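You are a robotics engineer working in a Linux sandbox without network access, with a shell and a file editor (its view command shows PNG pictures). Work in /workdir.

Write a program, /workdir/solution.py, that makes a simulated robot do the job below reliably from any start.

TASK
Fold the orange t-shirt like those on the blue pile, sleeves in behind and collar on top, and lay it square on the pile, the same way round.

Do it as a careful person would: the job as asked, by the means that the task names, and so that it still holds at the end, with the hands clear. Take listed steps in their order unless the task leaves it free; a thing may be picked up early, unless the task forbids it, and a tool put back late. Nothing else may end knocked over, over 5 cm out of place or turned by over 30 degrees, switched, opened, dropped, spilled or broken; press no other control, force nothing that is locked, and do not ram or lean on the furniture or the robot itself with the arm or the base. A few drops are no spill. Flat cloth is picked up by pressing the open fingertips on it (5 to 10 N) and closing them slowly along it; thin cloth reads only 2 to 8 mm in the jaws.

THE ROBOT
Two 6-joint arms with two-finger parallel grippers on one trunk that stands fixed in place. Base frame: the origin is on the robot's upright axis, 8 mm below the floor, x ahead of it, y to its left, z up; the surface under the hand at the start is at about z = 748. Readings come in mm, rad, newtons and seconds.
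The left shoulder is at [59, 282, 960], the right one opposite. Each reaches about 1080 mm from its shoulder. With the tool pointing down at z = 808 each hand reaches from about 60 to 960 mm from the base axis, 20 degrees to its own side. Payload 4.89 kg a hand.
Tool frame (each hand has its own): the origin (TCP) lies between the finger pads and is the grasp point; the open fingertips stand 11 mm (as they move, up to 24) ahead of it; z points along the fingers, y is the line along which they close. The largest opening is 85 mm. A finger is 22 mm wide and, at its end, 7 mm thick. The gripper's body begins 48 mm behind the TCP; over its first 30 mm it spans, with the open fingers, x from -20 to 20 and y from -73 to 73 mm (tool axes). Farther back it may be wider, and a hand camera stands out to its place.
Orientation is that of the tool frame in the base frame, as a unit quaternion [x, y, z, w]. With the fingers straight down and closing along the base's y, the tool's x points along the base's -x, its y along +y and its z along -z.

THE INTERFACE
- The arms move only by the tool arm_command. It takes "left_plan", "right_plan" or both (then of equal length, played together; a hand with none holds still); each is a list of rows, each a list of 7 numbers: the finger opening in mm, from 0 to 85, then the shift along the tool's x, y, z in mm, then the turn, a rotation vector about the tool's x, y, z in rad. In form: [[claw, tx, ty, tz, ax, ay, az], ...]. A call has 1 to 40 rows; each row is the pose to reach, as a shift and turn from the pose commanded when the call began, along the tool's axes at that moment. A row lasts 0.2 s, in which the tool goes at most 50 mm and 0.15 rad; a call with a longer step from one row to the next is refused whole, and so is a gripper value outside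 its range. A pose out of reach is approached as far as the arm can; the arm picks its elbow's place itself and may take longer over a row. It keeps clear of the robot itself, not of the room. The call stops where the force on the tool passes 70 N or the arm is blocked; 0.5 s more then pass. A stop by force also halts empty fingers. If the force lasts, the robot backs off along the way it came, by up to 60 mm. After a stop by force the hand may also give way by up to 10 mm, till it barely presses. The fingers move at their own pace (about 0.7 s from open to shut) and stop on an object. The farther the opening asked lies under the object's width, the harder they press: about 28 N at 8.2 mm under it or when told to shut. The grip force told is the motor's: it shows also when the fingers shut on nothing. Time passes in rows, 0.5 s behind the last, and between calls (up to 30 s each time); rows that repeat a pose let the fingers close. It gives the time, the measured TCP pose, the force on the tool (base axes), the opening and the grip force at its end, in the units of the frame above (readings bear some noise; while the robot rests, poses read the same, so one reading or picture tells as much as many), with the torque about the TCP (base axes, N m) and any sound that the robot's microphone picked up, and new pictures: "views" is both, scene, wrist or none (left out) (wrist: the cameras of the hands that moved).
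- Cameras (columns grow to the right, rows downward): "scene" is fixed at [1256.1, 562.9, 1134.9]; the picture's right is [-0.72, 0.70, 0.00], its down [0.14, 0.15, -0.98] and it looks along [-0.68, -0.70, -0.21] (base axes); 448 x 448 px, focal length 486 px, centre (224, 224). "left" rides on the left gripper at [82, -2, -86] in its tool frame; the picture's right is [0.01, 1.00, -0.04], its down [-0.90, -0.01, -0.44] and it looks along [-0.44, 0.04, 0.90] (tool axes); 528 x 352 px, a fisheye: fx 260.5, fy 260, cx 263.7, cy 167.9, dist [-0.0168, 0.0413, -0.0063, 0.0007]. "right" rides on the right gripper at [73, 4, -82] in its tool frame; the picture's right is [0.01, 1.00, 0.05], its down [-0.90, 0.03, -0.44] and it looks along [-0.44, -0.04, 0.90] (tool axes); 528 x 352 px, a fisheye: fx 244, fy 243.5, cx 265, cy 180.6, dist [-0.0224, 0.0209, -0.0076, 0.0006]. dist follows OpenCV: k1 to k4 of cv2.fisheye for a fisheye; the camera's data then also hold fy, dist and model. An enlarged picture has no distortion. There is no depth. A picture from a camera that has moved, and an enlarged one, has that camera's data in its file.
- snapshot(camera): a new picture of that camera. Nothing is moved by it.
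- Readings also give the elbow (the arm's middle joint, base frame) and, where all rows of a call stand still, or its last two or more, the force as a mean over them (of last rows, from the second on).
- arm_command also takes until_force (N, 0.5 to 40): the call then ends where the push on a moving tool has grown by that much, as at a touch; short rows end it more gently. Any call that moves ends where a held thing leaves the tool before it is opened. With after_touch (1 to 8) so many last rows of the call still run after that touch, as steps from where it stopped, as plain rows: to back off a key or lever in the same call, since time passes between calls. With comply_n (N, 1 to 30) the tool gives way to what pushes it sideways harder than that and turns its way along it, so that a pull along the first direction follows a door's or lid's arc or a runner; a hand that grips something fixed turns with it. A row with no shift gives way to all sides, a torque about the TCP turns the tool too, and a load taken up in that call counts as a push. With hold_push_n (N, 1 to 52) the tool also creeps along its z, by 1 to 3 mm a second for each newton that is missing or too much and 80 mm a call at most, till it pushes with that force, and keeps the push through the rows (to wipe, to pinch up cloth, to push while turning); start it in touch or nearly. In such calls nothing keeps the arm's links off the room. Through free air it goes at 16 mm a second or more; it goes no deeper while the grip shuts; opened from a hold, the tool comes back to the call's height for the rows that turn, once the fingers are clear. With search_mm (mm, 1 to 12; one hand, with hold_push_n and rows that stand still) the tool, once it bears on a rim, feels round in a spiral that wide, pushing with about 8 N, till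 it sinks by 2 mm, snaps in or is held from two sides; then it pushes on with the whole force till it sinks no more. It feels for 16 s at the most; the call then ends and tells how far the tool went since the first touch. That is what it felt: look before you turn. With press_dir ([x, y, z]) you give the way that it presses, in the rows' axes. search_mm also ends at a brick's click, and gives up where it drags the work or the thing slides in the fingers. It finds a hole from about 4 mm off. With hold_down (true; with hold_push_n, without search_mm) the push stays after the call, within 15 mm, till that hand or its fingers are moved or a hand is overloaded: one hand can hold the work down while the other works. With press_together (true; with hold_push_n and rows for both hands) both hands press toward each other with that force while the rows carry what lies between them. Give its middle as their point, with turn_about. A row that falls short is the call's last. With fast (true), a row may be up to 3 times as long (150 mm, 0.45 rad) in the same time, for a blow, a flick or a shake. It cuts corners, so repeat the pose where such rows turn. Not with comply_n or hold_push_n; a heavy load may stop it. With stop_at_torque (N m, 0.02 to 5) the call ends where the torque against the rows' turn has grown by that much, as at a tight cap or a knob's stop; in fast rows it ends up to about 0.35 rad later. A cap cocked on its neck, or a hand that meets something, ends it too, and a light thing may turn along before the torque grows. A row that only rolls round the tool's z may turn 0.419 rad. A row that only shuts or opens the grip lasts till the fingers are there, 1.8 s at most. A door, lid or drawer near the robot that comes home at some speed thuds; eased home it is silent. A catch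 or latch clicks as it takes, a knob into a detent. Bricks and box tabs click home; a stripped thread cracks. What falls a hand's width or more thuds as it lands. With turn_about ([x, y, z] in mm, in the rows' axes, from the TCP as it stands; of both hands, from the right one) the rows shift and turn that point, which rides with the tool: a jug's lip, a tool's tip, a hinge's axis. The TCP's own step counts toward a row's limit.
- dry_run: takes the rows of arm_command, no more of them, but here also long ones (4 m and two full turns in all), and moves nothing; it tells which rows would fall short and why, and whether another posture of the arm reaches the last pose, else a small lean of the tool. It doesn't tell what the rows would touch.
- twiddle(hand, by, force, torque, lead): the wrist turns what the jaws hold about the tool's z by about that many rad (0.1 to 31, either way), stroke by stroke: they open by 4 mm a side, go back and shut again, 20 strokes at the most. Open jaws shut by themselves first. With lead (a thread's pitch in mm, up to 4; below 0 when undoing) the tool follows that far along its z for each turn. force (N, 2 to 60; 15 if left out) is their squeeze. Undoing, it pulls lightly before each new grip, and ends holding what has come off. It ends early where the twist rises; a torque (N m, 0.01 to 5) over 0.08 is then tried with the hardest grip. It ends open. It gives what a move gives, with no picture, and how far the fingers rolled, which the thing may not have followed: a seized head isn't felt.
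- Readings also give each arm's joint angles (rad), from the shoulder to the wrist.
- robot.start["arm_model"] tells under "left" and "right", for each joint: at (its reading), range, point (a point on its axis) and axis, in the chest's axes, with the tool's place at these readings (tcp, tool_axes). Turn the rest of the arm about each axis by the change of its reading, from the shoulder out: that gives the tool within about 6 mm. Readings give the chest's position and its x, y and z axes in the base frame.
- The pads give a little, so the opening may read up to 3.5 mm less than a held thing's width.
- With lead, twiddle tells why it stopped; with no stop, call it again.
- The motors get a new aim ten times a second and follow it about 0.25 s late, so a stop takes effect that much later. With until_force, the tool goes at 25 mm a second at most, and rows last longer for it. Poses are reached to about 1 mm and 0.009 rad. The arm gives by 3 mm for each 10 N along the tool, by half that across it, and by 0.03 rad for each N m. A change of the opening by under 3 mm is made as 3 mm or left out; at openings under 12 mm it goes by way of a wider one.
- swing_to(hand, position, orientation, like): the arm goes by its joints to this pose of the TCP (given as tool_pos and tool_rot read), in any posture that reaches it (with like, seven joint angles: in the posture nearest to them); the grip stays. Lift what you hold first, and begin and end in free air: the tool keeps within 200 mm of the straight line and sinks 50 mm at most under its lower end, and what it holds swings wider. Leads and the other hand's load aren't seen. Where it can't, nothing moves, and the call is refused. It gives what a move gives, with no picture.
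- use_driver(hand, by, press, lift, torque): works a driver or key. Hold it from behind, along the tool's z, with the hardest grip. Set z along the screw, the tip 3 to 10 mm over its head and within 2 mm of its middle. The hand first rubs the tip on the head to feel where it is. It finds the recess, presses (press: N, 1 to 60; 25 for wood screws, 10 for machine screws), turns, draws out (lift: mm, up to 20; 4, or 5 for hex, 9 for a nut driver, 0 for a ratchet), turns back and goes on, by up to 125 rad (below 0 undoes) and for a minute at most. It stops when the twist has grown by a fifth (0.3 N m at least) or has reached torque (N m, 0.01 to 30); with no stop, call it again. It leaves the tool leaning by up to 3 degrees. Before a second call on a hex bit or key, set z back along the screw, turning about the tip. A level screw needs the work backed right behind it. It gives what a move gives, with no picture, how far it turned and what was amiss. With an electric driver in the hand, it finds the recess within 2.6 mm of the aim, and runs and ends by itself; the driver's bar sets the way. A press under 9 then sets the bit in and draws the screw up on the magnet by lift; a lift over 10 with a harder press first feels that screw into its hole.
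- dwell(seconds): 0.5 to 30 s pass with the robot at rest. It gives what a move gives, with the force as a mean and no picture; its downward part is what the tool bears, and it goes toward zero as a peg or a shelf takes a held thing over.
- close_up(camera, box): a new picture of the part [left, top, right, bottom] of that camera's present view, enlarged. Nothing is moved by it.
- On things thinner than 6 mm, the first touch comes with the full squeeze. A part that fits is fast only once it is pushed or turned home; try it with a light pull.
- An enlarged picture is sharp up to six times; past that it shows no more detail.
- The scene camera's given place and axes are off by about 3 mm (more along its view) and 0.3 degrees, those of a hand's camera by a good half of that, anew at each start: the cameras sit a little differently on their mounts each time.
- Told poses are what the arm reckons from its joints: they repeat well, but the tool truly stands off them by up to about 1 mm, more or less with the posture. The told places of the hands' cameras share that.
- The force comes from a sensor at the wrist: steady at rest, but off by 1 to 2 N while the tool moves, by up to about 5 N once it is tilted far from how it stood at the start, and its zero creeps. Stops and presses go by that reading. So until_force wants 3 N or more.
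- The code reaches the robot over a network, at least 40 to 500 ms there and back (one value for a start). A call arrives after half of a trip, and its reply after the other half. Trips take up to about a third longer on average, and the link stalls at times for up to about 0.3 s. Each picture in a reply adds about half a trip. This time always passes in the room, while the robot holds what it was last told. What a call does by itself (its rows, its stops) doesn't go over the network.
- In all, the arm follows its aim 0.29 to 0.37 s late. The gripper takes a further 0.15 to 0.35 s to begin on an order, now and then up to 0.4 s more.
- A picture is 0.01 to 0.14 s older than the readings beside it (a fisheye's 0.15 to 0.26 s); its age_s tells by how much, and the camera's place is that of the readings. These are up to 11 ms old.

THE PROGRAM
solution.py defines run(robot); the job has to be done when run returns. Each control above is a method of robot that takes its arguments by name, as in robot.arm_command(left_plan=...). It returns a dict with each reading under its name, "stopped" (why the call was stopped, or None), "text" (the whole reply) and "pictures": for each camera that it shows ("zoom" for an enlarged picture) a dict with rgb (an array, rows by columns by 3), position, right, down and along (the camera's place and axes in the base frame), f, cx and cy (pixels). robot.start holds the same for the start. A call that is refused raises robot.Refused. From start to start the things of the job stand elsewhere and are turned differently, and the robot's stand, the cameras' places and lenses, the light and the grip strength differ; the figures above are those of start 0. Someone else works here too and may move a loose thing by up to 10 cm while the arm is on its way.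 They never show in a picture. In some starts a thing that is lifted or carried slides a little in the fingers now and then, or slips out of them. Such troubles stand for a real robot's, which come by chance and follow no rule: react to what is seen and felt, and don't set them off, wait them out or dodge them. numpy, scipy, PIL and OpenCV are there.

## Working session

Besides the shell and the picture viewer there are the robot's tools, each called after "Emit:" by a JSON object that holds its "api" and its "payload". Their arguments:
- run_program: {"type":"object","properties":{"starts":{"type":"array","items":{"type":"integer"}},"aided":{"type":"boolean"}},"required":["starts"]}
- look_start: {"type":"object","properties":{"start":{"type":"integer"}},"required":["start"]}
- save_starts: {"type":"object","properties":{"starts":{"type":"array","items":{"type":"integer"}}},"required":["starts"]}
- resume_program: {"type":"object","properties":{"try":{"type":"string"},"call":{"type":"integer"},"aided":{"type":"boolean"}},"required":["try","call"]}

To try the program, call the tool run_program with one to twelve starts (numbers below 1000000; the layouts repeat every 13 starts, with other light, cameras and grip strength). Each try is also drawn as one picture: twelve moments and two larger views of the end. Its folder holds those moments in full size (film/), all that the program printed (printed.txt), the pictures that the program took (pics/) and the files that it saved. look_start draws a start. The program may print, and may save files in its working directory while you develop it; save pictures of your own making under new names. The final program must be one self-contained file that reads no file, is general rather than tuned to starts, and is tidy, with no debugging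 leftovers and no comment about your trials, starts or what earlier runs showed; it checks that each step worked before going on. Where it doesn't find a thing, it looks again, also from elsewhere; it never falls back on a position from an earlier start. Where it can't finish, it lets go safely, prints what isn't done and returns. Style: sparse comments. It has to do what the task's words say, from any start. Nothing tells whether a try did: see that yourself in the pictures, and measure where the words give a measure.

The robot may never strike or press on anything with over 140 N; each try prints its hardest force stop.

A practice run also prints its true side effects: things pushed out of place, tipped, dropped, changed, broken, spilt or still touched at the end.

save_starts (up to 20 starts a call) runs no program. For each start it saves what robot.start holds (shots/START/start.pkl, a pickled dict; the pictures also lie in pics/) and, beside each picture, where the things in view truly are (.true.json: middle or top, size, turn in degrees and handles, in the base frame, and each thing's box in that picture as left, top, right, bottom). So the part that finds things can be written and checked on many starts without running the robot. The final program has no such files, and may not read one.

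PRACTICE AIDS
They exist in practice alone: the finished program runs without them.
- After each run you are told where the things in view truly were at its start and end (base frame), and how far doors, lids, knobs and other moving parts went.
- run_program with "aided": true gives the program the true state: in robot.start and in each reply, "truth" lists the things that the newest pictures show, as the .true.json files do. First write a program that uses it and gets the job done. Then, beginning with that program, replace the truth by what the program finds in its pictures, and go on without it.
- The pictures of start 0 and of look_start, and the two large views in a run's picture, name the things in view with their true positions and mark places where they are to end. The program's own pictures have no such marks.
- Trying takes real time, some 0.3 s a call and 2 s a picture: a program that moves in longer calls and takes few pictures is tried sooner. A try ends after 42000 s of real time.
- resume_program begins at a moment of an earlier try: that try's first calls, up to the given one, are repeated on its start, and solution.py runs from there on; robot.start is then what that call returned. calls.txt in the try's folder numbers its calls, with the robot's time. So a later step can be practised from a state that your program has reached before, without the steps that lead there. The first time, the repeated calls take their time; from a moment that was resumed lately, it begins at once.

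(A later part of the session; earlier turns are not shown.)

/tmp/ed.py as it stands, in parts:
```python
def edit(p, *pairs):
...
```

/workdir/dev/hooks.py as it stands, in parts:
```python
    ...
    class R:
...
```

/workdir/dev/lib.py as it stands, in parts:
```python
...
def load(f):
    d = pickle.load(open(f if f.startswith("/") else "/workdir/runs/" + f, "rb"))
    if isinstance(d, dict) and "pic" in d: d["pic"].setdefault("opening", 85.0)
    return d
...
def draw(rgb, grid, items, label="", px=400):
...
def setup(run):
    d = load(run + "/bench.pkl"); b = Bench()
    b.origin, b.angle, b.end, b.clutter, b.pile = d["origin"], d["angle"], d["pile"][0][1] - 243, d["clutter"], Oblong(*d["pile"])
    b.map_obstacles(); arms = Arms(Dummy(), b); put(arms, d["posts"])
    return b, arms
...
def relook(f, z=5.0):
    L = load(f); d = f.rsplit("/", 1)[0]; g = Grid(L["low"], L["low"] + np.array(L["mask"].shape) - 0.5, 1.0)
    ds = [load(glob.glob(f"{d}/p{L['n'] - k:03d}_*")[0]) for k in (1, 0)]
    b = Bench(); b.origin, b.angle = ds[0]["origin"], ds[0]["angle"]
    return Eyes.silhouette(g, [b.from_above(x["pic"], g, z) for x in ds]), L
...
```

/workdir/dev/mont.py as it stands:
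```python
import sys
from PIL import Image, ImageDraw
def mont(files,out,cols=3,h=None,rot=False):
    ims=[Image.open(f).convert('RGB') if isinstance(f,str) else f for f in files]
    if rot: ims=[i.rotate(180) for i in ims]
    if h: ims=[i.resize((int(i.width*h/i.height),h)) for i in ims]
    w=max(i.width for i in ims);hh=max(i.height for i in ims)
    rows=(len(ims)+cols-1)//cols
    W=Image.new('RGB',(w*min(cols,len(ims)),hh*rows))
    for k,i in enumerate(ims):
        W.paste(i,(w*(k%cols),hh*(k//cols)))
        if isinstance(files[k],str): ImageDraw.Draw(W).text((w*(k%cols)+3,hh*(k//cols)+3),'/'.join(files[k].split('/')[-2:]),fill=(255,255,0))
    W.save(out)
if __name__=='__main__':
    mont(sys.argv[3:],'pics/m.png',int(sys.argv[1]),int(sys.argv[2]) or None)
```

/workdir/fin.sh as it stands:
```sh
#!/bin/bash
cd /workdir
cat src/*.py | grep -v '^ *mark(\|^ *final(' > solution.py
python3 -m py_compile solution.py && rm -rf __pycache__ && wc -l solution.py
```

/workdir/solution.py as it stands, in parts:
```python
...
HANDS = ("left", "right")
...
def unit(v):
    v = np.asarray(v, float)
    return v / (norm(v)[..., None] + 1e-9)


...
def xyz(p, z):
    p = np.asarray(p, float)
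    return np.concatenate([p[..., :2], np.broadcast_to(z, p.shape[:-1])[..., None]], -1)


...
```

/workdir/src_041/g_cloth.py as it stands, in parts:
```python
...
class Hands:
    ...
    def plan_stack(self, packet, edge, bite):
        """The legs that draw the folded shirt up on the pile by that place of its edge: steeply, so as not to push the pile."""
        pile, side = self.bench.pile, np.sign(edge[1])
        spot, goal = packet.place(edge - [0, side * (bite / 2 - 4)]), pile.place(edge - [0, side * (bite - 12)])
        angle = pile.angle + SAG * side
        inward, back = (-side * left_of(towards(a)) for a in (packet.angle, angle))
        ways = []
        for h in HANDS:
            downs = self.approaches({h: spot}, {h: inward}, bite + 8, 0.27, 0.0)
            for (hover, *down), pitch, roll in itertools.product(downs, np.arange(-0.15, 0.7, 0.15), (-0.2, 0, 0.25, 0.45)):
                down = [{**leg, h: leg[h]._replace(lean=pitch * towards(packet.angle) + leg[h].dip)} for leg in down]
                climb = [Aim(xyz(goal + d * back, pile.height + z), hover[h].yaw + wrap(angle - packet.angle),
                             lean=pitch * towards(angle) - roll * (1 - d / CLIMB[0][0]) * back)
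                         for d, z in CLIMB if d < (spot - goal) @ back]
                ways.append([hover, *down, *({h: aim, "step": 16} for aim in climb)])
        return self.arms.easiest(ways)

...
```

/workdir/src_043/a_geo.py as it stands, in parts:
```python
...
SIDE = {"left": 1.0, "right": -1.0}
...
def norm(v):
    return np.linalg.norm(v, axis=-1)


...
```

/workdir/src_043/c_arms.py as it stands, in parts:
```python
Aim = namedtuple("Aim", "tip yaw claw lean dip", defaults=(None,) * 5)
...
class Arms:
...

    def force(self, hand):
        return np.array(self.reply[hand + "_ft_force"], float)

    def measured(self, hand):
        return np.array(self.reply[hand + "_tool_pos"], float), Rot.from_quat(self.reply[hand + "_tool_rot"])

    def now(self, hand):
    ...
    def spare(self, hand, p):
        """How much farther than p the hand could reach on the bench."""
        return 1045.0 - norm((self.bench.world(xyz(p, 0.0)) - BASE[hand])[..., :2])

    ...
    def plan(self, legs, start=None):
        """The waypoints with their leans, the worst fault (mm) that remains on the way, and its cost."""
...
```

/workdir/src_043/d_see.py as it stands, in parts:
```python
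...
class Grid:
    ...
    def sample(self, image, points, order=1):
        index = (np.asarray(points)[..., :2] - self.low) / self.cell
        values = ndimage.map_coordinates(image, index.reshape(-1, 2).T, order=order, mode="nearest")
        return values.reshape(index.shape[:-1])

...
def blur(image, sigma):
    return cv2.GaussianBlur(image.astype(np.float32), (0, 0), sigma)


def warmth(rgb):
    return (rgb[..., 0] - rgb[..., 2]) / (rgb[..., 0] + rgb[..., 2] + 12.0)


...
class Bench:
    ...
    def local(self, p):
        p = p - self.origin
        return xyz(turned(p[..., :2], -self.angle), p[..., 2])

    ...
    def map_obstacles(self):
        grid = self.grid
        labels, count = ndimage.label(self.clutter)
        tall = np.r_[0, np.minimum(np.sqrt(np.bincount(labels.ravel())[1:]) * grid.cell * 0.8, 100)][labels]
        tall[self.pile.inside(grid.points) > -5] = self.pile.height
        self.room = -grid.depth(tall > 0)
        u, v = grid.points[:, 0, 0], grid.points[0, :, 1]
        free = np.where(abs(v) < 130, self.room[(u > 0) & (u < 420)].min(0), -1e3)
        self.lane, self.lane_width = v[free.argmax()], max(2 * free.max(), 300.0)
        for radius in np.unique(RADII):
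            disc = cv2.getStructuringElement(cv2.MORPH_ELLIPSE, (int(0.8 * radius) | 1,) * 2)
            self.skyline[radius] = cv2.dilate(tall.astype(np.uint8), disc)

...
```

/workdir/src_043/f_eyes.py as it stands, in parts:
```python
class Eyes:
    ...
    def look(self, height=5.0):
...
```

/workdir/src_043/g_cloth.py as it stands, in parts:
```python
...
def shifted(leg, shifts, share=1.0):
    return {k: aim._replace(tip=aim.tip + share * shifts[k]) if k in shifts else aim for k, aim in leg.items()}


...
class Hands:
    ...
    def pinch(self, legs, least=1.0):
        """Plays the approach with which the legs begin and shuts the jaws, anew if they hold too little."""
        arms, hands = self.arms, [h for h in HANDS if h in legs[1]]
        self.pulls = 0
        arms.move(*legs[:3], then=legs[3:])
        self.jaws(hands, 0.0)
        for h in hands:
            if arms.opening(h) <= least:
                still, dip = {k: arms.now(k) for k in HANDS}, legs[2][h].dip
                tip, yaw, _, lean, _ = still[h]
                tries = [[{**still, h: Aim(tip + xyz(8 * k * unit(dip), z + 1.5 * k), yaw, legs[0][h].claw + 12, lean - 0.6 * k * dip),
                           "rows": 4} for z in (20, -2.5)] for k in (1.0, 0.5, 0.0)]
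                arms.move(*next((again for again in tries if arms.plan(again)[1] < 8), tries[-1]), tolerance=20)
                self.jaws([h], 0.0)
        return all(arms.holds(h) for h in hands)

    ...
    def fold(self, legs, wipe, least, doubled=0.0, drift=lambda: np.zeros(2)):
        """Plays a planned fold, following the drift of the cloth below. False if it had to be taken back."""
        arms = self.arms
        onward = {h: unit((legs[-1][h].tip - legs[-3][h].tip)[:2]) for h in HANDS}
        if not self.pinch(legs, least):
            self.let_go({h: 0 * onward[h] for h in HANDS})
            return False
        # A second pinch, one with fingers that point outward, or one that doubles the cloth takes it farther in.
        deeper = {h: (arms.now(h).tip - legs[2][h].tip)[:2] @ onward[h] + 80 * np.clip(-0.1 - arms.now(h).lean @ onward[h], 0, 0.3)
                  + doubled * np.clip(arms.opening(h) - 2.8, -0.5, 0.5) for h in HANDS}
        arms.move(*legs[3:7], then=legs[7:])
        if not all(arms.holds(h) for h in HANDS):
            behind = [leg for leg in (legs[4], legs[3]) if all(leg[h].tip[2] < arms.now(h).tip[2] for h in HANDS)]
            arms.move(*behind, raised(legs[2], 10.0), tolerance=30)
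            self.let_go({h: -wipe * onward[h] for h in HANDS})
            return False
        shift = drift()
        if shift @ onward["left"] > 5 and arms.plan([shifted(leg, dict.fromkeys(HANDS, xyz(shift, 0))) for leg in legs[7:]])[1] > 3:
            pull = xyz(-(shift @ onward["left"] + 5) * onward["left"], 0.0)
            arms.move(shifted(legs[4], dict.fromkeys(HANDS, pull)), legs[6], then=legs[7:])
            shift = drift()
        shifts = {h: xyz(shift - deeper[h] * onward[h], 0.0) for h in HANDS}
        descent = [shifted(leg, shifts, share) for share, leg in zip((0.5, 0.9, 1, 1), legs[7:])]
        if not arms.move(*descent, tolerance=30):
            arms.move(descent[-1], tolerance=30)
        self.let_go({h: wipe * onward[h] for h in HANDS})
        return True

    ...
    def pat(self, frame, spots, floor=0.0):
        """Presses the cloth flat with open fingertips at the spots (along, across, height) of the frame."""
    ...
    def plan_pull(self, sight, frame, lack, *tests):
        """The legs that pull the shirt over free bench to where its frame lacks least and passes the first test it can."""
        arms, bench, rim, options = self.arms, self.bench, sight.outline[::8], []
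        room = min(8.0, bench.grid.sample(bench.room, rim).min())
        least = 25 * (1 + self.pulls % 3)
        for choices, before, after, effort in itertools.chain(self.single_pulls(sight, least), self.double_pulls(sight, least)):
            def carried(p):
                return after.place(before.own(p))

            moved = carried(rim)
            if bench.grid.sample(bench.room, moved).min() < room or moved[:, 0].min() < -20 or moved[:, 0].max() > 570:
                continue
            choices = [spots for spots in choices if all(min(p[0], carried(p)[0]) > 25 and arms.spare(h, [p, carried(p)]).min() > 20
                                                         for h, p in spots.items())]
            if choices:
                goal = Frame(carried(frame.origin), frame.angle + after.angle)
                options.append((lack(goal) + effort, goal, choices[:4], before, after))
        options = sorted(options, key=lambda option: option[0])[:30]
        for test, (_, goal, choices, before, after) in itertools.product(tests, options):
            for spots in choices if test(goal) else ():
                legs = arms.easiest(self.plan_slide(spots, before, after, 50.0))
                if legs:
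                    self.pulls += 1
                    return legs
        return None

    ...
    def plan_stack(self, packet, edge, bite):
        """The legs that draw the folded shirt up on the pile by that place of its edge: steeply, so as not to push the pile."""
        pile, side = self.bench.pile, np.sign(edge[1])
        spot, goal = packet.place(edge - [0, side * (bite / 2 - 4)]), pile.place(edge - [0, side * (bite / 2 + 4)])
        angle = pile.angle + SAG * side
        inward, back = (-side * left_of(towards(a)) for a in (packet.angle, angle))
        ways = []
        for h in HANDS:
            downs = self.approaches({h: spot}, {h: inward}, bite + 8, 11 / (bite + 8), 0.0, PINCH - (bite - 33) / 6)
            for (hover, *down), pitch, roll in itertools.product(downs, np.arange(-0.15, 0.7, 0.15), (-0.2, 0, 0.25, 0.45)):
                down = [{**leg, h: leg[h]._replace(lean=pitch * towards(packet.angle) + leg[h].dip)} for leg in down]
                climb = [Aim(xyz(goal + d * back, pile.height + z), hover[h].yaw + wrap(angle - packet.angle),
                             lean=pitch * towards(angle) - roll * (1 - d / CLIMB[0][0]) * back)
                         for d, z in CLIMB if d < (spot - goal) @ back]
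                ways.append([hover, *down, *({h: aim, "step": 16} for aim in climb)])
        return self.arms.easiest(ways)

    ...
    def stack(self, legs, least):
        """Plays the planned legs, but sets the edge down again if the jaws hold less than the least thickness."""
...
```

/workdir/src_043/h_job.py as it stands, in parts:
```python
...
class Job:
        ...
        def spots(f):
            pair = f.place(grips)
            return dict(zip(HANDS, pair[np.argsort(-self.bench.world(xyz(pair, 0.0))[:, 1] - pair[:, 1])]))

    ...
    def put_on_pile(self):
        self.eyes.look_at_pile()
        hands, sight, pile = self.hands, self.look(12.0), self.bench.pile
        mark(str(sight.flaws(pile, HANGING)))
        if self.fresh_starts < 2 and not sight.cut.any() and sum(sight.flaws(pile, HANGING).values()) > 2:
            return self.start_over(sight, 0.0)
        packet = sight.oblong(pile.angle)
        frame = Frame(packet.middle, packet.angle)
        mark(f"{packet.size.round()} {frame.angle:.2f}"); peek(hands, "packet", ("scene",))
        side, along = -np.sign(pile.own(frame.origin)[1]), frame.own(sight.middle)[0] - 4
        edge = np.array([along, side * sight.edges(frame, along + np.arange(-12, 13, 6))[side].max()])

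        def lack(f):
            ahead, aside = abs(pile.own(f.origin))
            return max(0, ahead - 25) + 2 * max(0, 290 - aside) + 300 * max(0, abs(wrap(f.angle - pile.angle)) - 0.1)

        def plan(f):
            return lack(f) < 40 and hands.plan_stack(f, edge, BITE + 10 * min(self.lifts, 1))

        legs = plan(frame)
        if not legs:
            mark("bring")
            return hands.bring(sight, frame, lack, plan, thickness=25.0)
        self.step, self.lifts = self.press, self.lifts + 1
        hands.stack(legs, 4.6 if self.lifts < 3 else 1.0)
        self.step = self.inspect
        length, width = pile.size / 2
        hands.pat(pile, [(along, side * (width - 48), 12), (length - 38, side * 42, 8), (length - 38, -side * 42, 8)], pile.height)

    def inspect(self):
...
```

View /workdir/pics/f.png

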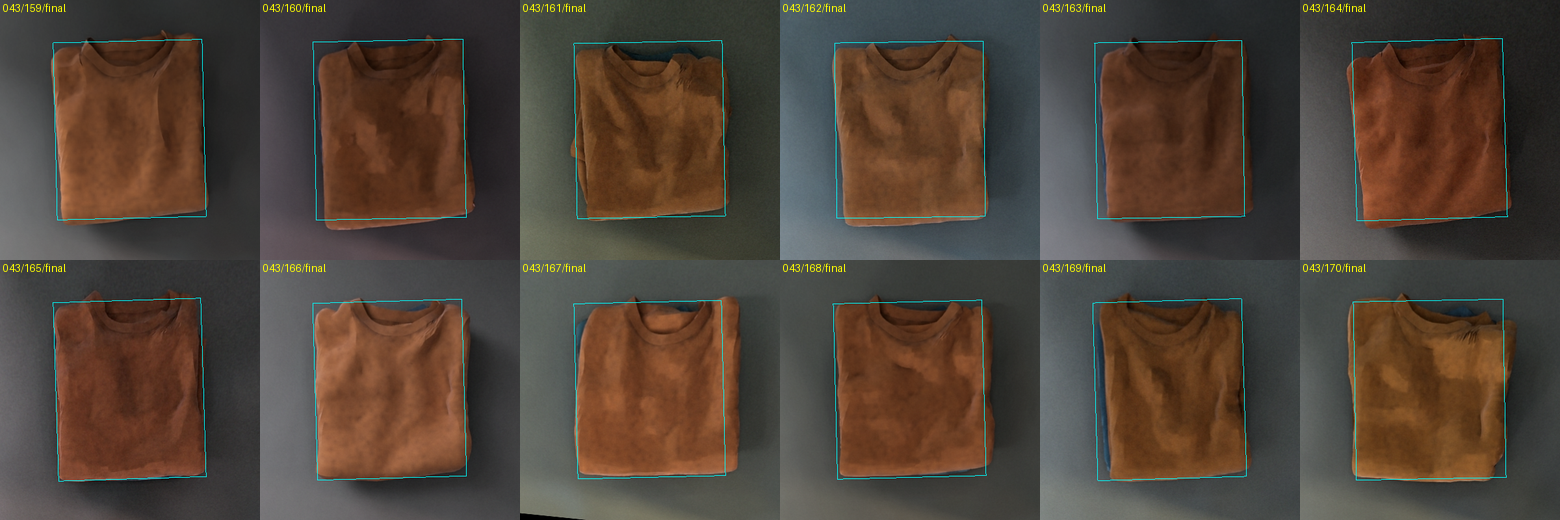

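```bash
cd /workdir; python3 - <<'E'
import pickle,glob,numpy as np
for r in sorted(glob.glob('/workdir/runs/043*')):
    fs=sorted(glob.glob(r+'/p[0-9]*.pkl')); T=[pickle.load(open(f,'rb'))['truth'] for f in fs[-9:]]
    o=[t for t in T[-1] if t['name'].startswith('orange')][0]; b=max((t for x in T for t in x if 'blue' in t['name']),key=lambda t:t['centre'][2])
    a=np.radians(b['yaw']+90); R=np.array([[np.cos(a),np.sin(a)],[-np.sin(a),np.cos(a)]])
    f=lambda p:((np.array(p)[...,:2]-b['centre'][:2])@R.T).round().astype(int).tolist()
    d=pickle.load(open(r+'/bench.pkl','rb')); c,s=np.cos(d['angle']),np.sin(d['angle']); m=d['origin'][:2]+np.array([[c,-s],[s,c]])@d['pile'][0]
    print(r[-3:],b['size'][:2],'seen',f(m),d['pile'][2].round(),round(np.degrees(d['pile'][1]+d['angle']-a),1),'neck',f(o['neck']),'ctr',f(o['centre']),f(o['corners']))
print({k:v for k,v in o.items() if k not in('box','corners','own_corners')}); print(b)
E
```

```text
159 [189.0, 229.0] seen [-4, -4] [219. 185.] 0.2 neck [109, -4] ctr [-11, -4] [[85, 89], [-119, 80], [-103, -95], [109, -85]]
160 [189.0, 229.0] seen [-3, -2] [220. 185.] 0.2 neck [100, -9] ctr [-16, -7] [[84, 79], [-124, 75], [-105, -99], [106, -90]]
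161 [189.0, 229.0] seen [-1, -1] [217. 183.] -0.4 neck [77, -5] ctr [-13, -5] [[95, 89], [-112, 77], [-98, -95], [84, -92]]
162 [189.0, 229.0] seen [-4, -7] [217. 184.] 0.2 neck [101, -6] ctr [-14, -5] [[93, 86], [-118, 77], [-111, -95], [93, -96]]
163 [189.0, 229.0] seen [0, -3] [218. 183.] -0.4 neck [105, -10] ctr [-13, -12] [[86, 76], [-114, 76], [-108, -98], [99, -94]]
164 [189.0, 229.0] seen [-7, -3] [220. 185.] 0.6 neck [100, -6] ctr [-16, -7] [[71, 92], [-123, 76], [-103, -98], [105, -87]]
165 [189.0, 229.0] seen [-6, -4] [221. 182.] 0.5 neck [108, -12] ctr [-13, 1] [[93, 85], [-113, 86], [-108, -92], [107, -84]]
166 [189.0, 229.0] seen [-6, -3] [218. 184.] 0.2 neck [95, -17] ctr [-13, -3] [[91, 84], [-109, 88], [-101, -86], [92, -99]]
167 [189.0, 229.0] seen [-2, -1] [216. 184.] -0.3 neck [97, -37] ctr [-9, -16] [[-103, 85], [-104, -106], [99, -109], [89, 74]]
168 [189.0, 229.0] seen [-2, -5] [217. 183.] 0.5 neck [99, -11] ctr [-8, -8] [[105, 84], [-107, 85], [-95, -100], [97, -97]]
169 [189.0, 229.0] seen [-4, -5] [220. 184.] 0.0 neck [99, 2] ctr [-13, -9] [[101, 76], [-108, 73], [-100, -98], [87, -90]]
170 [189.0, 229.0] seen [-7, -2] [220. 185.] -0.2 neck [90, -21] ctr [-13, 0] [[-107, 93], [-117, -71], [78, -105], [102, 93]]
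{'name': 'orange t-shirt', 'centre': [581.0, -531.0, 790.0], 'top_z': 820.0, 'lies_open': 0.28, 'neck': [647.0, -613.0, 778.0]}
{'name': 'folded blue t-shirt', 'centre': [591.0, -539.0, 766.0], 'size': [189.0, 229.0, 21.0], 'yaw': -130.0, 'tilt': 0, 'foot_top_z': [755.0, 776.0]}
```

```bash
cd /workdir; grep -c SETBACK runs/043*/log.txt | tr '\n' ' '; echo; grep -h "MARK bring2" runs/043*/log.txt | wc -l; for r in runs/043*; do echo -n "${r: -3}: "; grep '^MARK' $r/log.txt | grep -o '^MARK \(hold -\?[01]\|smooth\|side\|bring2\?\|half\)' | sed 's/MARK //; s/hold /h/' | tr '\n' ' '; echo; done; ls runs/043_start170/pics | tail -8; cat runs/043_start170/pics/$(ls runs/043_start170/pics | grep 'right.json' | tail -1) | tr -d ' \n' | cut -c1-600
cd dev; python3 - <<'E'
from ed import edit
edit('g_cloth.py',("side * (bite / 2 + 4)])","side * (bite - 12)])"))
E
cd ..; ./fin.sh; python3 -m pyflakes solution.py 2>&1 | head; grep -n "mark\|peek\|dbg\|pickle\|open(" solution.py; awk 'length>130' solution.py | wc -l
```

```text
runs/043_start159/log.txt:0 runs/043_start160/log.txt:0 runs/043_start161/log.txt:0 runs/043_start162/log.txt:0 runs/043_start163/log.txt:0 runs/043_start164/log.txt:0 runs/043_start165/log.txt:0 runs/043_start166/log.txt:0 runs/043_start167/log.txt:0 runs/043_start168/log.txt:0 runs/043_start169/log.txt:0 runs/043_start170/log.txt:0 
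1
159: h0 h1 side bring side half 
160: h0 h1 side bring side half bring 
161: h0 h1 h1 side side half 
162: h0 h1 side bring side half 
163: h0 h1 side bring side bring half 
164: h0 h1 side bring side half 
165: h0 h1 bring side bring side half bring 
166: h0 h1 side bring side bring half bring 
167: h0 h1 side side half 
168: h0 h1 bring side bring side half 
169: h0 h1 bring side bring side bring half 
170: h0 h1 bring2 side bring side half bring 
218_right.json
218_right.png
219_right.json
219_right.png
220_zoom.json
220_zoom.png
221_scene.json
221_scene.png
{"position":[506.9,-463.3,1241.8],"right":[0.697,0.7087,0.1093],"down":[0.5658,-0.6372,0.5233],"along":[0.4406,-0.3029,-0.8451],"f":241.7,"cx":263.9,"cy":171.1,"fy":241.2,"dist":[-0.0147,0.0383,-0.0052,0.0013],"model":"fisheye","age_s":0.216}
1578 solution.py
python3.13: No module named pyflakes
5
```

```bash
cd /workdir; ./fin.sh; grep -c "bite - 12" solution.py; cat > dev/unused.py <<'E'
import ast,re,collections
s=open('/workdir/solution.py').read(); t=ast.parse(s); c=collections.Counter(re.findall(r'\w+',s))
print('once:',[n.name for n in ast.walk(t) if isinstance(n,(ast.FunctionDef,ast.ClassDef)) and c[n.name]<2],[n.id for n in ast.walk(t) if isinstance(n,ast.Name) and isinstance(n.ctx,ast.Store) and c[n.id]<2])
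used={n.attr for n in ast.walk(t) if isinstance(n,ast.Attribute) and isinstance(n.ctx,ast.Load)}|{n.id for n in ast.walk(t) if isinstance(n,ast.Name) and isinstance(n.ctx,ast.Load)}
print('unused defs:',[n.name for n in ast.walk(t) if isinstance(n,ast.FunctionDef) and n.name not in used and n.name!='__init__'],{n.attr for n in ast.walk(t) if isinstance(n,ast.Attribute) and n.attr not in used})
for f in ast.walk(t):
    if isinstance(f,ast.FunctionDef):
        L={n.id for n in ast.walk(f) if isinstance(n,ast.Name) and isinstance(n.ctx,ast.Load)}
        u=[x for x in [a.arg for a in f.args.args]+[n.id for n in ast.walk(f) if isinstance(n,ast.Name) and isinstance(n.ctx,ast.Store)] if x not in L and x not in('_','self')]
        if u: print(f.name,u)
E
python3 dev/unused.py; awk 'length>130 {print NR": "length}' solution.py
```

```text
1578 solution.py
1
once: ['force'] []
unused defs: ['run', 'force'] set()
map_obstacles ['count']
977: 135
1020: 131
1029: 132
1178: 132
1531: 131
```

```bash
cd /workdir/dev; python3 - <<'E'
from ed import edit
edit('c_arms.py',(("    def force(self","    def measured"),""))
edit('d_see.py',("labels, count = ndimage.label(self.clutter)","labels, _ = ndimage.label(self.clutter)"))
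edit('g_cloth.py',
('''                tries = [[{**still, h: Aim(tip + xyz(8 * k * unit(dip), z + 1.5 * k), yaw, legs[0][h].claw + 12, lean - 0.6 * k * dip),
                           "rows": 4} for z in (20, -2.5)] for k in (1.0, 0.5, 0.0)]
''','''                wider = legs[0][h].claw + 12
                tries = [[{**still, h: Aim(tip + xyz(8 * k * unit(dip), z + 1.5 * k), yaw, wider, lean - 0.6 * k * dip),
                           "rows": 4} for z in (20, -2.5)] for k in (1.0, 0.5, 0.0)]
'''),
('''        # A second pinch, one with fingers that point outward, or one that doubles the cloth takes it farther in.
        deeper = {h: (arms.now(h).tip - legs[2][h].tip)[:2] @ onward[h] + 80 * np.clip(-0.1 - arms.now(h).lean @ onward[h], 0, 0.3)
''','''        # A second pinch, one with fingers that point outward, or one that doubles the cloth takes it farther in.
        deeper = {h: (arms.now(h).tip - legs[2][h].tip)[:2] @ onward[h]
                  + 80 * np.clip(-0.1 - arms.now(h).lean @ onward[h], 0, 0.3)
'''),
('''        if shift @ onward["left"] > 5 and arms.plan([shifted(leg, dict.fromkeys(HANDS, xyz(shift, 0))) for leg in legs[7:]])[1] > 3:
            pull = xyz(-(shift @ onward["left"] + 5) * onward["left"], 0.0)
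''','''        farther = shift @ onward["left"]
        if farther > 5 and arms.plan([shifted(leg, dict.fromkeys(HANDS, xyz(shift, 0))) for leg in legs[7:]])[1] > 3:
            pull = xyz(-(farther + 5) * onward["left"], 0.0)
'''),
('''            choices = [spots for spots in choices if all(min(p[0], carried(p)[0]) > 25 and arms.spare(h, [p, carried(p)]).min() > 20
                                                         for h, p in spots.items())]
''','''            choices = [spots for spots in choices
                       if all(min(p[0], carried(p)[0]) > 25 and arms.spare(h, [p, carried(p)]).min() > 20
                              for h, p in spots.items())]
'''))
edit('h_job.py',("""        hands.pat(pile, [(along, side * (width - 48), 12), (length - 38, side * 42, 8), (length - 38, -side * 42, 8)], pile.height)
""","""        spots = [(along, side * (width - 48), 12), (length - 38, side * 42, 8), (length - 38, -side * 42, 8)]
        hands.pat(pile, spots, pile.height)
"""))
E
cd ..; ./fin.sh; python3 dev/unused.py; rm -rf src_044; cp -r src src_044; cp solution.py final_044.py.txt
```

```text
1580 solution.py
once: [] []
unused defs: ['run'] set()
```

Emit:
{"api": "run_program", "payload": {"starts": [1001,1002,1003,1004,1005,1006,1007,1008,1009,1010,1011,1012]}}

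```text
start 1001: the program ran to its end; ended at 1727 s after 669 calls; force stops 0; side effects: none; picture: runs/044_start1001/film.png
truly, at the start (base frame, mm): orange t-shirt middle [906.0, -282.0, 774.0], its own corners (two of the hem, then the upper outer ends) [[920.0, -295.0, 749.0], [911.0, -229.0, 749.0], [904.0, -187.0, 753.0], [938.0, -375.0, 749.0]], the middle of its top edge [950.0, -176.0, 749.0], 24% lying open; shade ring middle [767.0, 145.0, 757.0], turned 34.0 degrees; folded blue t-shirt middle [751.0, -605.0, 779.0], turned -101.0 degrees
truly, at the end (base frame, mm): orange t-shirt middle [754.0, -594.0, 802.0], its own corners (two of the hem, then the upper outer ends) [[844.0, -598.0, 798.0], [807.0, -635.0, 799.0], [809.0, -567.0, 804.0], [761.0, -630.0, 802.0]], the middle of its top edge [860.0, -635.0, 791.0], 27% lying open
The fold is not neat enough; opening the shirt again.
The fold is not neat enough; opening the shirt again.
Done: the folded shirt lies square on the pile.

start 1002: the program ran to its end; ended at 382 s after 146 calls; force stops 0; side effects: none; picture: runs/044_start1002/film.png
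truly, at the start (base frame, mm): orange t-shirt middle [824.0, -247.0, 760.0], its own corners (two of the hem, then the upper outer ends) [[830.0, -265.0, 736.0], [852.0, -202.0, 736.0], [864.0, -162.0, 740.0], [811.0, -345.0, 736.0]], the middle of its top edge [910.0, -172.0, 736.0], 24% lying open; folded blue t-shirt middle [591.0, -539.0, 766.0], turned -130.0 degrees; folded blue t-shirt middle [594.0, -552.0, 745.0], turned -133.0 degrees
truly, at the end (base frame, mm): orange t-shirt middle [587.0, -529.0, 791.0], its own corners (two of the hem, then the upper outer ends) [[663.0, -557.0, 791.0], [624.0, -603.0, 786.0], [619.0, -529.0, 794.0], [624.0, -516.0, 788.0]], the middle of its top edge [669.0, -606.0, 778.0], 27% lying open; folded blue t-shirt middle [591.0, -539.0, 766.0], turned -130.0 degrees; folded blue t-shirt middle [594.0, -552.0, 745.0], turned -133.0 degrees
Done: the folded shirt lies square on the pile.

start 1003: the program ran to its end; ended at 372 s after 144 calls; force stops 0; side effects: none; picture: runs/044_start1003/film.png
truly, at the start (base frame, mm): orange t-shirt middle [771.0, 229.0, 768.0], its own corners (two of the hem, then the upper outer ends) [[789.0, 233.0, 744.0], [730.0, 263.0, 744.0], [692.0, 282.0, 748.0], [866.0, 203.0, 743.0]], the middle of its top edge [708.0, 326.0, 744.0], 24% lying open; shade ring middle [449.0, 487.0, 751.0], turned 21.0 degrees; shade ring middle [575.0, 554.0, 751.0], turned 86.0 degrees; shade ring middle [629.0, 621.0, 751.0], turned 16.0 degrees; enamel shade middle [468.0, 665.0, 756.0], turned 78.0 degrees
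truly, at the end (base frame, mm): orange t-shirt middle [937.0, -56.0, 800.0], its own corners (two of the hem, then the upper outer ends) [[997.0, 10.0, 788.0], [1009.0, -39.0, 797.0], [1004.0, -101.0, 801.0], [928.0, 0.0, 792.0]], the middle of its top edge [1026.0, 2.0, 786.0], 26% lying open; shade ring middle [449.0, 487.0, 751.0], turned 21.0 degrees; shade ring middle [575.0, 554.0, 751.0], turned 86.0 degrees; enamel shade middle [468.0, 665.0, 756.0], turned 78.0 degrees; shade ring middle [629.0, 621.0, 751.0], turned 16.0 degrees
Not quite done: the folded shirt lies on the pile, but it is not square and something sticks out.

start 1004: the program ran to its end; ended at 2855 s after 1124 calls; force stops 0; side effects: none; picture: runs/044_start1004/film.png
truly, at the start (base frame, mm): orange t-shirt middle [759.0, 43.0, 773.0], its own corners (two of the hem, then the upper outer ends) [[778.0, 43.0, 748.0], [728.0, 87.0, 748.0], [695.0, 114.0, 752.0], [845.0, -5.0, 748.0]], the middle of its top edge [722.0, 152.0, 748.0], 24% lying open; shade ring middle [565.0, 413.0, 756.0], turned 20.0 degrees; shade ring middle [687.0, 388.0, 756.0], turned -22.0 degrees; enamel shade middle [648.0, 552.0, 760.0], turned 16.0 degrees; shade ring middle [801.0, 478.0, 756.0], turned -45.0 degrees; folded blue t-shirt middle [845.0, -293.0, 778.0], turned -78.0 degrees; folded blue t-shirt middle [857.0, -299.0, 757.0], turned -81.0 degrees
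truly, at the end (base frame, mm): orange t-shirt middle [910.0, 90.0, 753.0], its own corners (two of the hem, then the upper outer ends) [[687.0, 224.0, 749.0], [721.0, -75.0, 754.0], [1011.0, -121.0, 754.0], [960.0, 322.0, 760.0]], the middle of its top edge [970.0, 70.0, 753.0], 77% lying open; shade ring middle [565.0, 413.0, 756.0], turned 20.0 degrees; enamel shade middle [648.0, 552.0, 760.0], turned 16.0 degrees; shade ring middle [687.0, 388.0, 756.0], turned -22.0 degrees; enamel shade middle [569.0, 719.0, 760.0], turned -29.0 degrees
Setback: the right hand holds no cloth
Setback: a pose is out of reach
Setback: the left hand holds no cloth
Setback: the left hand holds no cloth
Setback: the right hand holds no cloth
Setback: the left hand holds no cloth
Not done: the shirt does not lie folded on the pile; gave up at the step 'spread'.

start 1005: the program ran to its end; ended at 442 s after 164 calls; force stops 0; side effects: none; picture: runs/044_start1005/film.png
truly, at the start (base frame, mm): orange t-shirt middle [850.0, -173.0, 771.0], its own corners (two of the hem, then the upper outer ends) [[869.0, -177.0, 747.0], [829.0, -124.0, 747.0], [803.0, -90.0, 751.0], [924.0, -239.0, 746.0]], the middle of its top edge [838.0, -58.0, 747.0], 24% lying open; folded blue t-shirt middle [742.0, -498.0, 777.0], turned -95.0 degrees; folded blue t-shirt middle [752.0, -506.0, 755.0], turned -97.0 degrees; shade ring middle [703.0, 231.0, 754.0], turned 40.0 degrees; shade ring middle [776.0, 200.0, 754.0], turned -41.0 degrees
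truly, at the end (base frame, mm): orange t-shirt middle [728.0, -491.0, 801.0], its own corners (two of the hem, then the upper outer ends) [[806.0, -476.0, 797.0], [804.0, -521.0, 798.0], [726.0, -567.0, 798.0], [743.0, -404.0, 790.0]], the middle of its top edge [828.0, -504.0, 789.0], 26% lying open
Done: the folded shirt lies square on the pile.

start 1006: the program ran to its end; ended at 372 s after 142 calls; force stops 0; side effects: none; picture: runs/044_start1006/film.png
truly, at the start (base frame, mm): orange t-shirt middle [846.0, -219.0, 767.0], its own corners (two of the hem, then the upper outer ends) [[856.0, -235.0, 742.0], [865.0, -169.0, 743.0], [870.0, -127.0, 747.0], [853.0, -317.0, 742.0]], the middle of its top edge [917.0, -128.0, 743.0], 24% lying open; folded blue t-shirt middle [679.0, -598.0, 772.0], turned -103.0 degrees; folded blue t-shirt middle [688.0, -608.0, 751.0], turned -106.0 degrees; shade ring middle [749.0, 100.0, 750.0], turned -4.0 degrees
truly, at the end (base frame, mm): orange t-shirt middle [664.0, -592.0, 796.0], its own corners (two of the hem, then the upper outer ends) [[750.0, -577.0, 796.0], [728.0, -633.0, 792.0], [723.0, -558.0, 804.0], [688.0, -531.0, 796.0]], the middle of its top edge [774.0, -629.0, 788.0], 28% lying open; folded blue t-shirt middle [679.0, -598.0, 772.0], turned -103.0 degrees
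Done: the folded shirt lies square on the pile.

start 1007: the program ran to its end; ended at 429 s after 144 calls; force stops 0; side effects: none; picture: runs/044_start1007/film.png
truly, at the start (base frame, mm): orange t-shirt middle [749.0, 13.0, 767.0], its own corners (two of the hem, then the upper outer ends) [[763.0, 0.0, 743.0], [752.0, 66.0, 743.0], [744.0, 107.0, 747.0], [785.0, -79.0, 742.0]], the middle of its top edge [789.0, 120.0, 743.0], 24% lying open; folded blue t-shirt middle [714.0, -375.0, 773.0], turned -98.0 degrees; folded blue t-shirt middle [724.0, -384.0, 751.0], turned -100.0 degrees; shade ring middle [713.0, 406.0, 750.0], turned 23.0 degrees; shade ring middle [788.0, 353.0, 750.0], turned 18.0 degrees
truly, at the end (base frame, mm): orange t-shirt middle [705.0, -368.0, 798.0], its own corners (two of the hem, then the upper outer ends) [[793.0, -355.0, 796.0], [768.0, -403.0, 794.0], [751.0, -328.0, 804.0], [716.0, -291.0, 798.0]], the middle of its top edge [816.0, -392.0, 785.0], 27% lying open; folded blue t-shirt middle [714.0, -375.0, 773.0], turned -98.0 degrees
Done: the folded shirt lies square on the pile.

start 1008: the program ran to its end; ended at 408 s after 165 calls; force stops 0; side effects: none; picture: runs/044_start1008/film.png
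truly, at the start (base frame, mm): orange t-shirt middle [786.0, 75.0, 775.0], its own corners (two of the hem, then the upper outer ends) [[804.0, 70.0, 750.0], [767.0, 125.0, 750.0], [742.0, 159.0, 754.0], [857.0, 6.0, 750.0]], the middle of its top edge [778.0, 190.0, 750.0], 24% lying open; shade ring middle [641.0, 442.0, 758.0], turned -38.0 degrees; shade ring middle [721.0, 385.0, 758.0], turned 4.0 degrees; enamel shade middle [697.0, 543.0, 762.0], turned 50.0 degrees; shade ring middle [827.0, 419.0, 758.0], turned 1.0 degrees; folded blue t-shirt middle [834.0, -314.0, 780.0], turned -82.0 degrees; folded blue t-shirt middle [845.0, -321.0, 759.0], turned -85.0 degrees; enamel shade middle [683.0, 705.0, 762.0], turned 16.0 degrees
truly, at the end (base frame, mm): orange t-shirt middle [821.0, -315.0, 803.0], its own corners (two of the hem, then the upper outer ends) [[890.0, -291.0, 804.0], [900.0, -343.0, 799.0], [850.0, -265.0, 800.0], [853.0, -343.0, 802.0]], the middle of its top edge [940.0, -290.0, 793.0], 27% lying open; shade ring middle [641.0, 442.0, 758.0], turned -38.0 degrees; enamel shade middle [697.0, 543.0, 762.0], turned 50.0 degrees
Done: the folded shirt lies square on the pile.

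start 1009: the program ran to its end; ended at 1059 s after 383 calls; force stops 0; side effects: none; picture: runs/044_start1009/film.png
truly, at the start (base frame, mm): orange t-shirt middle [782.0, -23.0, 759.0], its own corners (two of the hem, then the upper outer ends) [[798.0, -33.0, 734.0], [774.0, 30.0, 735.0], [758.0, 69.0, 739.0], [835.0, -106.0, 734.0]], the middle of its top edge [800.0, 90.0, 735.0], 24% lying open; shade ring middle [622.0, 357.0, 742.0], turned 18.0 degrees; shade ring middle [708.0, 350.0, 742.0], turned -30.0 degrees; folded blue t-shirt middle [866.0, -331.0, 764.0], turned -78.0 degrees; enamel shade middle [617.0, 502.0, 746.0], turned 47.0 degrees
truly, at the end (base frame, mm): orange t-shirt middle [852.0, -326.0, 787.0], its own corners (two of the hem, then the upper outer ends) [[923.0, -279.0, 787.0], [931.0, -360.0, 790.0], [872.0, -352.0, 786.0], [831.0, -239.0, 774.0]], the middle of its top edge [957.0, -319.0, 776.0], 28% lying open; enamel shade middle [617.0, 502.0, 746.0], turned 47.0 degrees; shade ring middle [622.0, 357.0, 742.0], turned 18.0 degrees
The fold is not neat enough; opening the shirt again.
Not quite done: the folded shirt lies on the pile, but something sticks out.

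start 1010: the program ran to its end; ended at 435 s after 168 calls; force stops 0; side effects: none; picture: runs/044_start1010/film.png
truly, at the start (base frame, mm): orange t-shirt middle [767.0, 367.0, 761.0], its own corners (two of the hem, then the upper outer ends) [[786.0, 367.0, 736.0], [734.0, 408.0, 736.0], [700.0, 434.0, 740.0], [856.0, 323.0, 736.0]], the middle of its top edge [725.0, 474.0, 736.0], 24% lying open; shade ring middle [439.0, 594.0, 744.0], turned -26.0 degrees; shade ring middle [506.0, 643.0, 744.0], turned 59.0 degrees; enamel shade middle [376.0, 749.0, 748.0], turned 24.0 degrees; shade ring middle [564.0, 694.0, 744.0], turned 1.0 degrees; enamel shade middle [308.0, 911.0, 748.0], turned 50.0 degrees
truly, at the end (base frame, mm): orange t-shirt middle [882.0, 43.0, 789.0], its own corners (two of the hem, then the upper outer ends) [[947.0, 107.0, 789.0], [972.0, 51.0, 785.0], [878.0, 88.0, 796.0], [854.0, 109.0, 785.0]], the middle of its top edge [974.0, 110.0, 778.0], 27% lying open; shade ring middle [439.0, 594.0, 744.0], turned -26.0 degrees; shade ring middle [506.0, 643.0, 744.0], turned 59.0 degrees; shade ring middle [564.0, 694.0, 744.0], turned 1.0 degrees; enamel shade middle [376.0, 749.0, 748.0], turned 24.0 degrees
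Done: the folded shirt lies square on the pile.

start 1011: the program ran to its end; ended at 444 s after 174 calls; force stops 0; side effects: none; picture: runs/044_start1011/film.png
truly, at the start (base frame, mm): orange t-shirt middle [835.0, -235.0, 774.0], its own corners (two of the hem, then the upper outer ends) [[853.0, -242.0, 750.0], [819.0, -184.0, 750.0], [797.0, -148.0, 754.0], [902.0, -308.0, 749.0]], the middle of its top edge [834.0, -120.0, 750.0], 24% lying open; shade ring middle [776.0, 228.0, 757.0], turned -3.0 degrees; folded blue t-shirt middle [763.0, -537.0, 780.0], turned -100.0 degrees; shade ring middle [865.0, 158.0, 757.0], turned -7.0 degrees; folded blue t-shirt middle [772.0, -547.0, 758.0], turned -103.0 degrees; enamel shade middle [858.0, 334.0, 762.0], turned -4.0 degrees
truly, at the end (base frame, mm): orange t-shirt middle [752.0, -536.0, 803.0], its own corners (two of the hem, then the upper outer ends) [[830.0, -538.0, 801.0], [810.0, -576.0, 799.0], [817.0, -494.0, 806.0], [766.0, -531.0, 797.0]], the middle of its top edge [870.0, -554.0, 792.0], 26% lying open
Done: the folded shirt lies square on the pile.

start 1012: the program ran to its end; ended at 976 s after 370 calls; force stops 0; side effects: none; picture: runs/044_start1012/film.png
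truly, at the start (base frame, mm): orange t-shirt middle [828.0, -228.0, 756.0], its own corners (two of the hem, then the upper outer ends) [[847.0, -231.0, 731.0], [801.0, -182.0, 732.0], [772.0, -152.0, 736.0], [909.0, -286.0, 731.0]], the middle of its top edge [802.0, -116.0, 732.0], 24% lying open; shade ring middle [672.0, 166.0, 739.0], turned 30.0 degrees; shade ring middle [749.0, 166.0, 739.0], turned 0.0 degrees; enamel shade middle [738.0, 314.0, 743.0], turned -4.0 degrees; folded blue t-shirt middle [739.0, -555.0, 761.0], turned -92.0 degrees
truly, at the end (base frame, mm): orange t-shirt middle [722.0, -539.0, 787.0], its own corners (two of the hem, then the upper outer ends) [[807.0, -484.0, 784.0], [787.0, -566.0, 779.0], [773.0, -494.0, 795.0], [697.0, -465.0, 785.0]], the middle of its top edge [822.0, -553.0, 775.0], 25% lying open; enamel shade middle [695.0, 473.0, 743.0], turned -17.0 degrees
The fold is not neat enough; opening the shirt again.
Done: the folded shirt lies square on the pile.
```

```bash
cd /workdir; cat runs/044_start1004/pics/$(ls runs/044_start1004/pics | grep zoom.json | head -1) | tr -d ' \n'; echo; ls runs/044_start1003/pics | grep json | sed 's/.json//; s/^0*//' | tr '\n' ' '; cat dev/policy.py
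```

```text
{"position":[505.3,148.8,1363.6],"right":[-0.1554,0.9873,-0.0346],"down":[0.7702,0.1429,0.6216],"along":[0.6186,0.07,-0.7826],"f":642.9,"cx":402.7,"cy":531.4,"age_s":0.244}
_left _right _scene 3_left 4_right 7_left 8_right 19_left 20_right 24_right 32_right 34_left 35_right 38_zoom 39_zoom 47_left 48_right 51_zoom 52_zoom 72_left 73_right 76_zoom 77_zoom 95_left 96_right 98_zoom 99_zoom 109_left 110_right 113_zoom 114_zoom 126_left 127_right 130_zoom 131_zoom 139_left 140_right 146_left 147_right 149_zoom 150_zoom 156_right 158_left 159_right 161_zoom 162_zoom 176_right exec(open('/workdir/dev/lib.py').read())
import time,traceback
out=[]
def mark(t,*a): out.append(t.strip())
def peek(*a): pass
Hands.touch=lambda s,h: 3.0
for name in ("swivel","slide","lay_out","fold","stack","pat"):
    def w(name,f): 
        def g(s,*a,**k): out.append(name); return f(s,*a,**k)
        return g
    setattr(Hands,name,w(name,getattr(Hands,name)))
def mockjob(n):
    b,arms,eyes=mock(n); j=Job(arms.robot); j.bench,j.arms,j.eyes,j.hands=b,arms,eyes,Hands(arms,b); j.half=87.; j.shakes=2; return j
for f in looks(sys.argv[1]):
    s,L=relook(f); j=mockjob(int(f.split("start")[1].split("/")[0])%13); j.eyes.look=lambda *a:s; j.heap_turned=L["n"]>12
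    j.bench.clutter=ndimage.binary_opening(j.bench.clutter,iterations=6); j.bench.map_obstacles()
    out[:]=[f[23:-4]]; t=time.time()
    try: j.spread()
    except Exception as e: out.append(repr(e)+str([t.name for t in traceback.extract_tb(e.__traceback__)[2:]]))
    print(*out,round(time.time()-t))
```

```bash
cd /workdir; cat > dev/imp.py <<'E'
exec(open('/workdir/dev/lib.py').read())
import json,os,shutil
from multiprocessing import Pool
cv2.setNumThreads(1)
def one(d):
    n=int(d.split('start')[1])%13
    src=[f for f in sorted(glob.glob('/workdir/runs/04[13]*/bench.pkl')) if int(f.split('start')[1].split('/')[0])%13==n][-1]
    shutil.copy(src,d+'/bench.pkl'); b,arms=setup(d.split('/')[-1]); eyes=Eyes(type('R',(),{'dwell':lambda s,**k:0})(),arms,b); arms.move=lambda *a,**k:True
    def rd(f):
        p={k:(np.array(v,float) if isinstance(v,list) else v) for k,v in json.load(open(f)).items()}; p['rgb']=np.array(Image.open(f[:-4]+'png').convert('RGB')); p['C']=np.stack([p['right'],p['down'],p['along']],1); return p
    A0=np.diag([-1.,1,-1]); mount={}
    for h in HANDS:
        p=rd(f'{d}/pics/000_{h}.json'); o=A0@(p['position']-[653,282*SIDE[h],0]); o[2]=-84
        mount[h]=(p['C'].T@A0,o if norm(o-[80,0,-84])<16 else np.array([80.,0,-84]))
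    P=[]; out=[]
    for f in sorted(glob.glob(d+'/pics/*.json'),key=lambda f:int(os.path.basename(f).split('_')[0]))[3:]:
        call,kind=os.path.basename(f)[:-5].split('_'); p=rd(f)
        if kind=='zoom': p.update({k:P[-2][1][k] for k in('tcp','axes')}); name=P[-2][0]+'_z'
        else: p['axes']=p['C']@mount[kind][0]; p['tcp']=p['position']-p['axes']@mount[kind][1]; name=kind
        p['opening']=85. if b.local(p['tcp'])[2]>300 else 3.; P.append((name,p))
        pickle.dump(dict(pic=p,truth=[],origin=b.origin,angle=b.angle,call=int(call)),open(f'{d}/p{len(P):03d}_{name}.pkl','wb'))
        if name=='right_z':
            it=iter([q for _,q in P[-4:]]); eyes.picture=lambda *a:next(it); s=eyes.look(8.0)
            pickle.dump(dict(low=s.grid.low,mask=s.mask,n=len(P),truth=None,open=None,t=int(call),clutter=b.clutter,lane=b.lane,top=None),open(f'{d}/look{len(P):03d}.pkl','wb'))
Pool(2).map(one,sorted(glob.glob('/workdir/runs/'+sys.argv[1])),1)
E
mv dev/imp.py dev/take.py; time OMP_NUM_THREADS=1 OPENBLAS_NUM_THREADS=1 python3 dev/take.py '044*' && python3 dev/looks.py 8 195 '044_start1004' 0 32 && echo ok
```

```text
ok
real	2m52.679s
user	5m20.184s
sys	0m3.428s
```

View /workdir/pics/m.png

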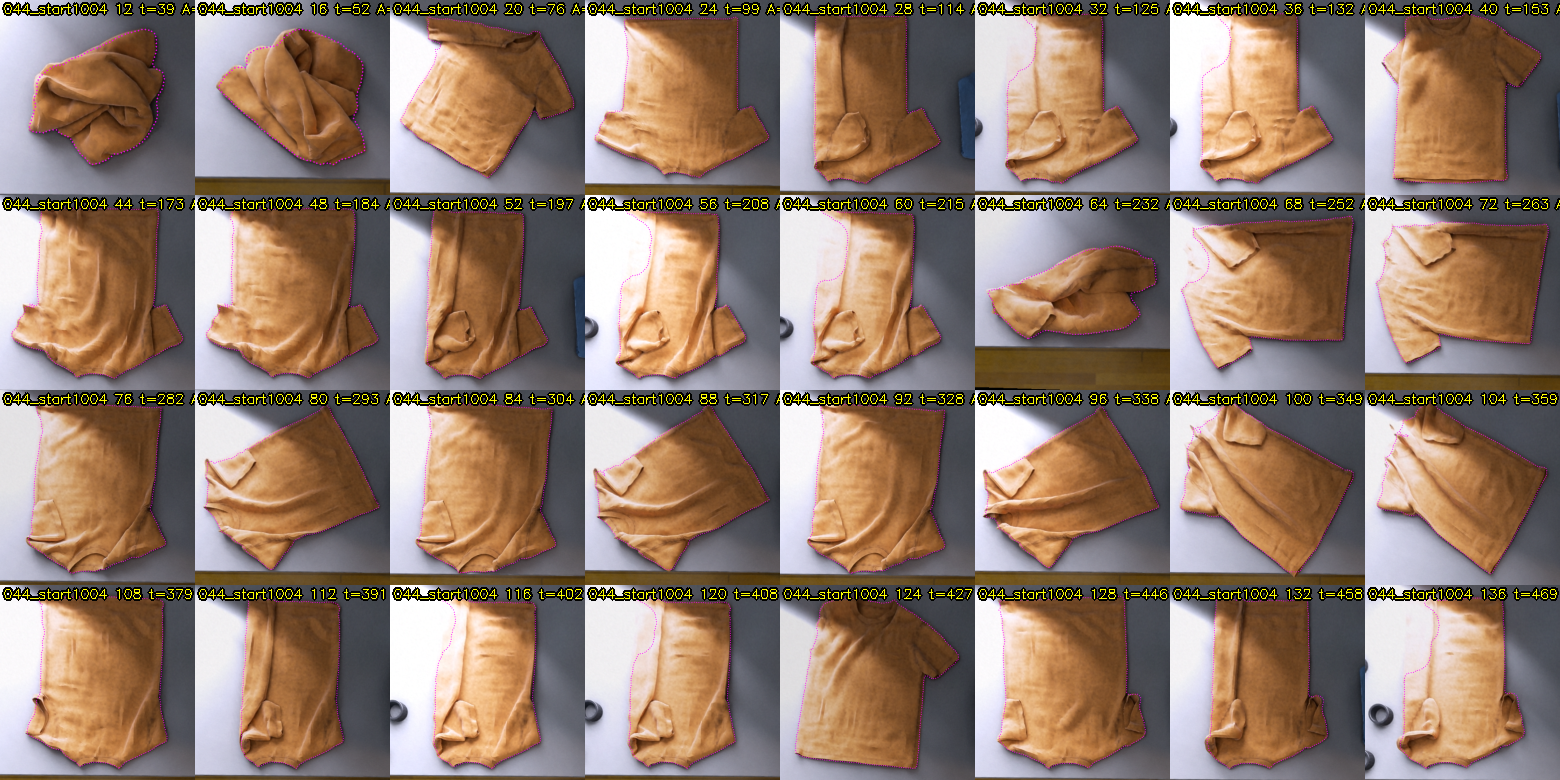

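```bash
cd /workdir; python3 - <<'E'
exec(open('/workdir/dev/lib.py').read())
s,L=relook('/workdir/runs/044_start1004/look032.pkl',8.0); T=[]
for k in (29,30):
    p=load(glob.glob(f'/workdir/runs/044_start1004/p{k:03d}*')[0])['pic']['rgb']; print(p.mean((0,1)).round(),np.percentile(p,99.5,axis=(0,1))); T.append(Image.fromarray(p).resize((450,300)))
for rgb,seen in s.views:
    t=blur(warmth(rgb),1.5); T.append(draw(np.repeat((t[...,None]+0.05)*1200,3,-1)*seen[...,None],s.grid,[],'',385).crop((40,0,340,300)))
    print([tuple(int(s.grid.sample(blur(rgb,2)[...,c],np.array([[u,v]]))[0]) for c in range(3)) for u in (380,) for v in s.middle[1]+np.array([60,90,120,150,190,230])])
W=Image.new('RGB',(1500,300)); x=0
for t in T: W.paste(t,(x,0)); x+=t.width
W.save('/workdir/pics/m.png')
E
```

```text
[129. 134. 125.] [249. 255. 255.]
[120. 117. 113.] [230. 228. 230.]
[(246, 224, 198), (253, 254, 254), (253, 254, 254), (254, 254, 254), (254, 254, 254), (254, 254, 254)]
[(225, 194, 166), (231, 222, 229), (229, 223, 228), (231, 229, 231), (231, 230, 232), (232, 230, 232)]
```

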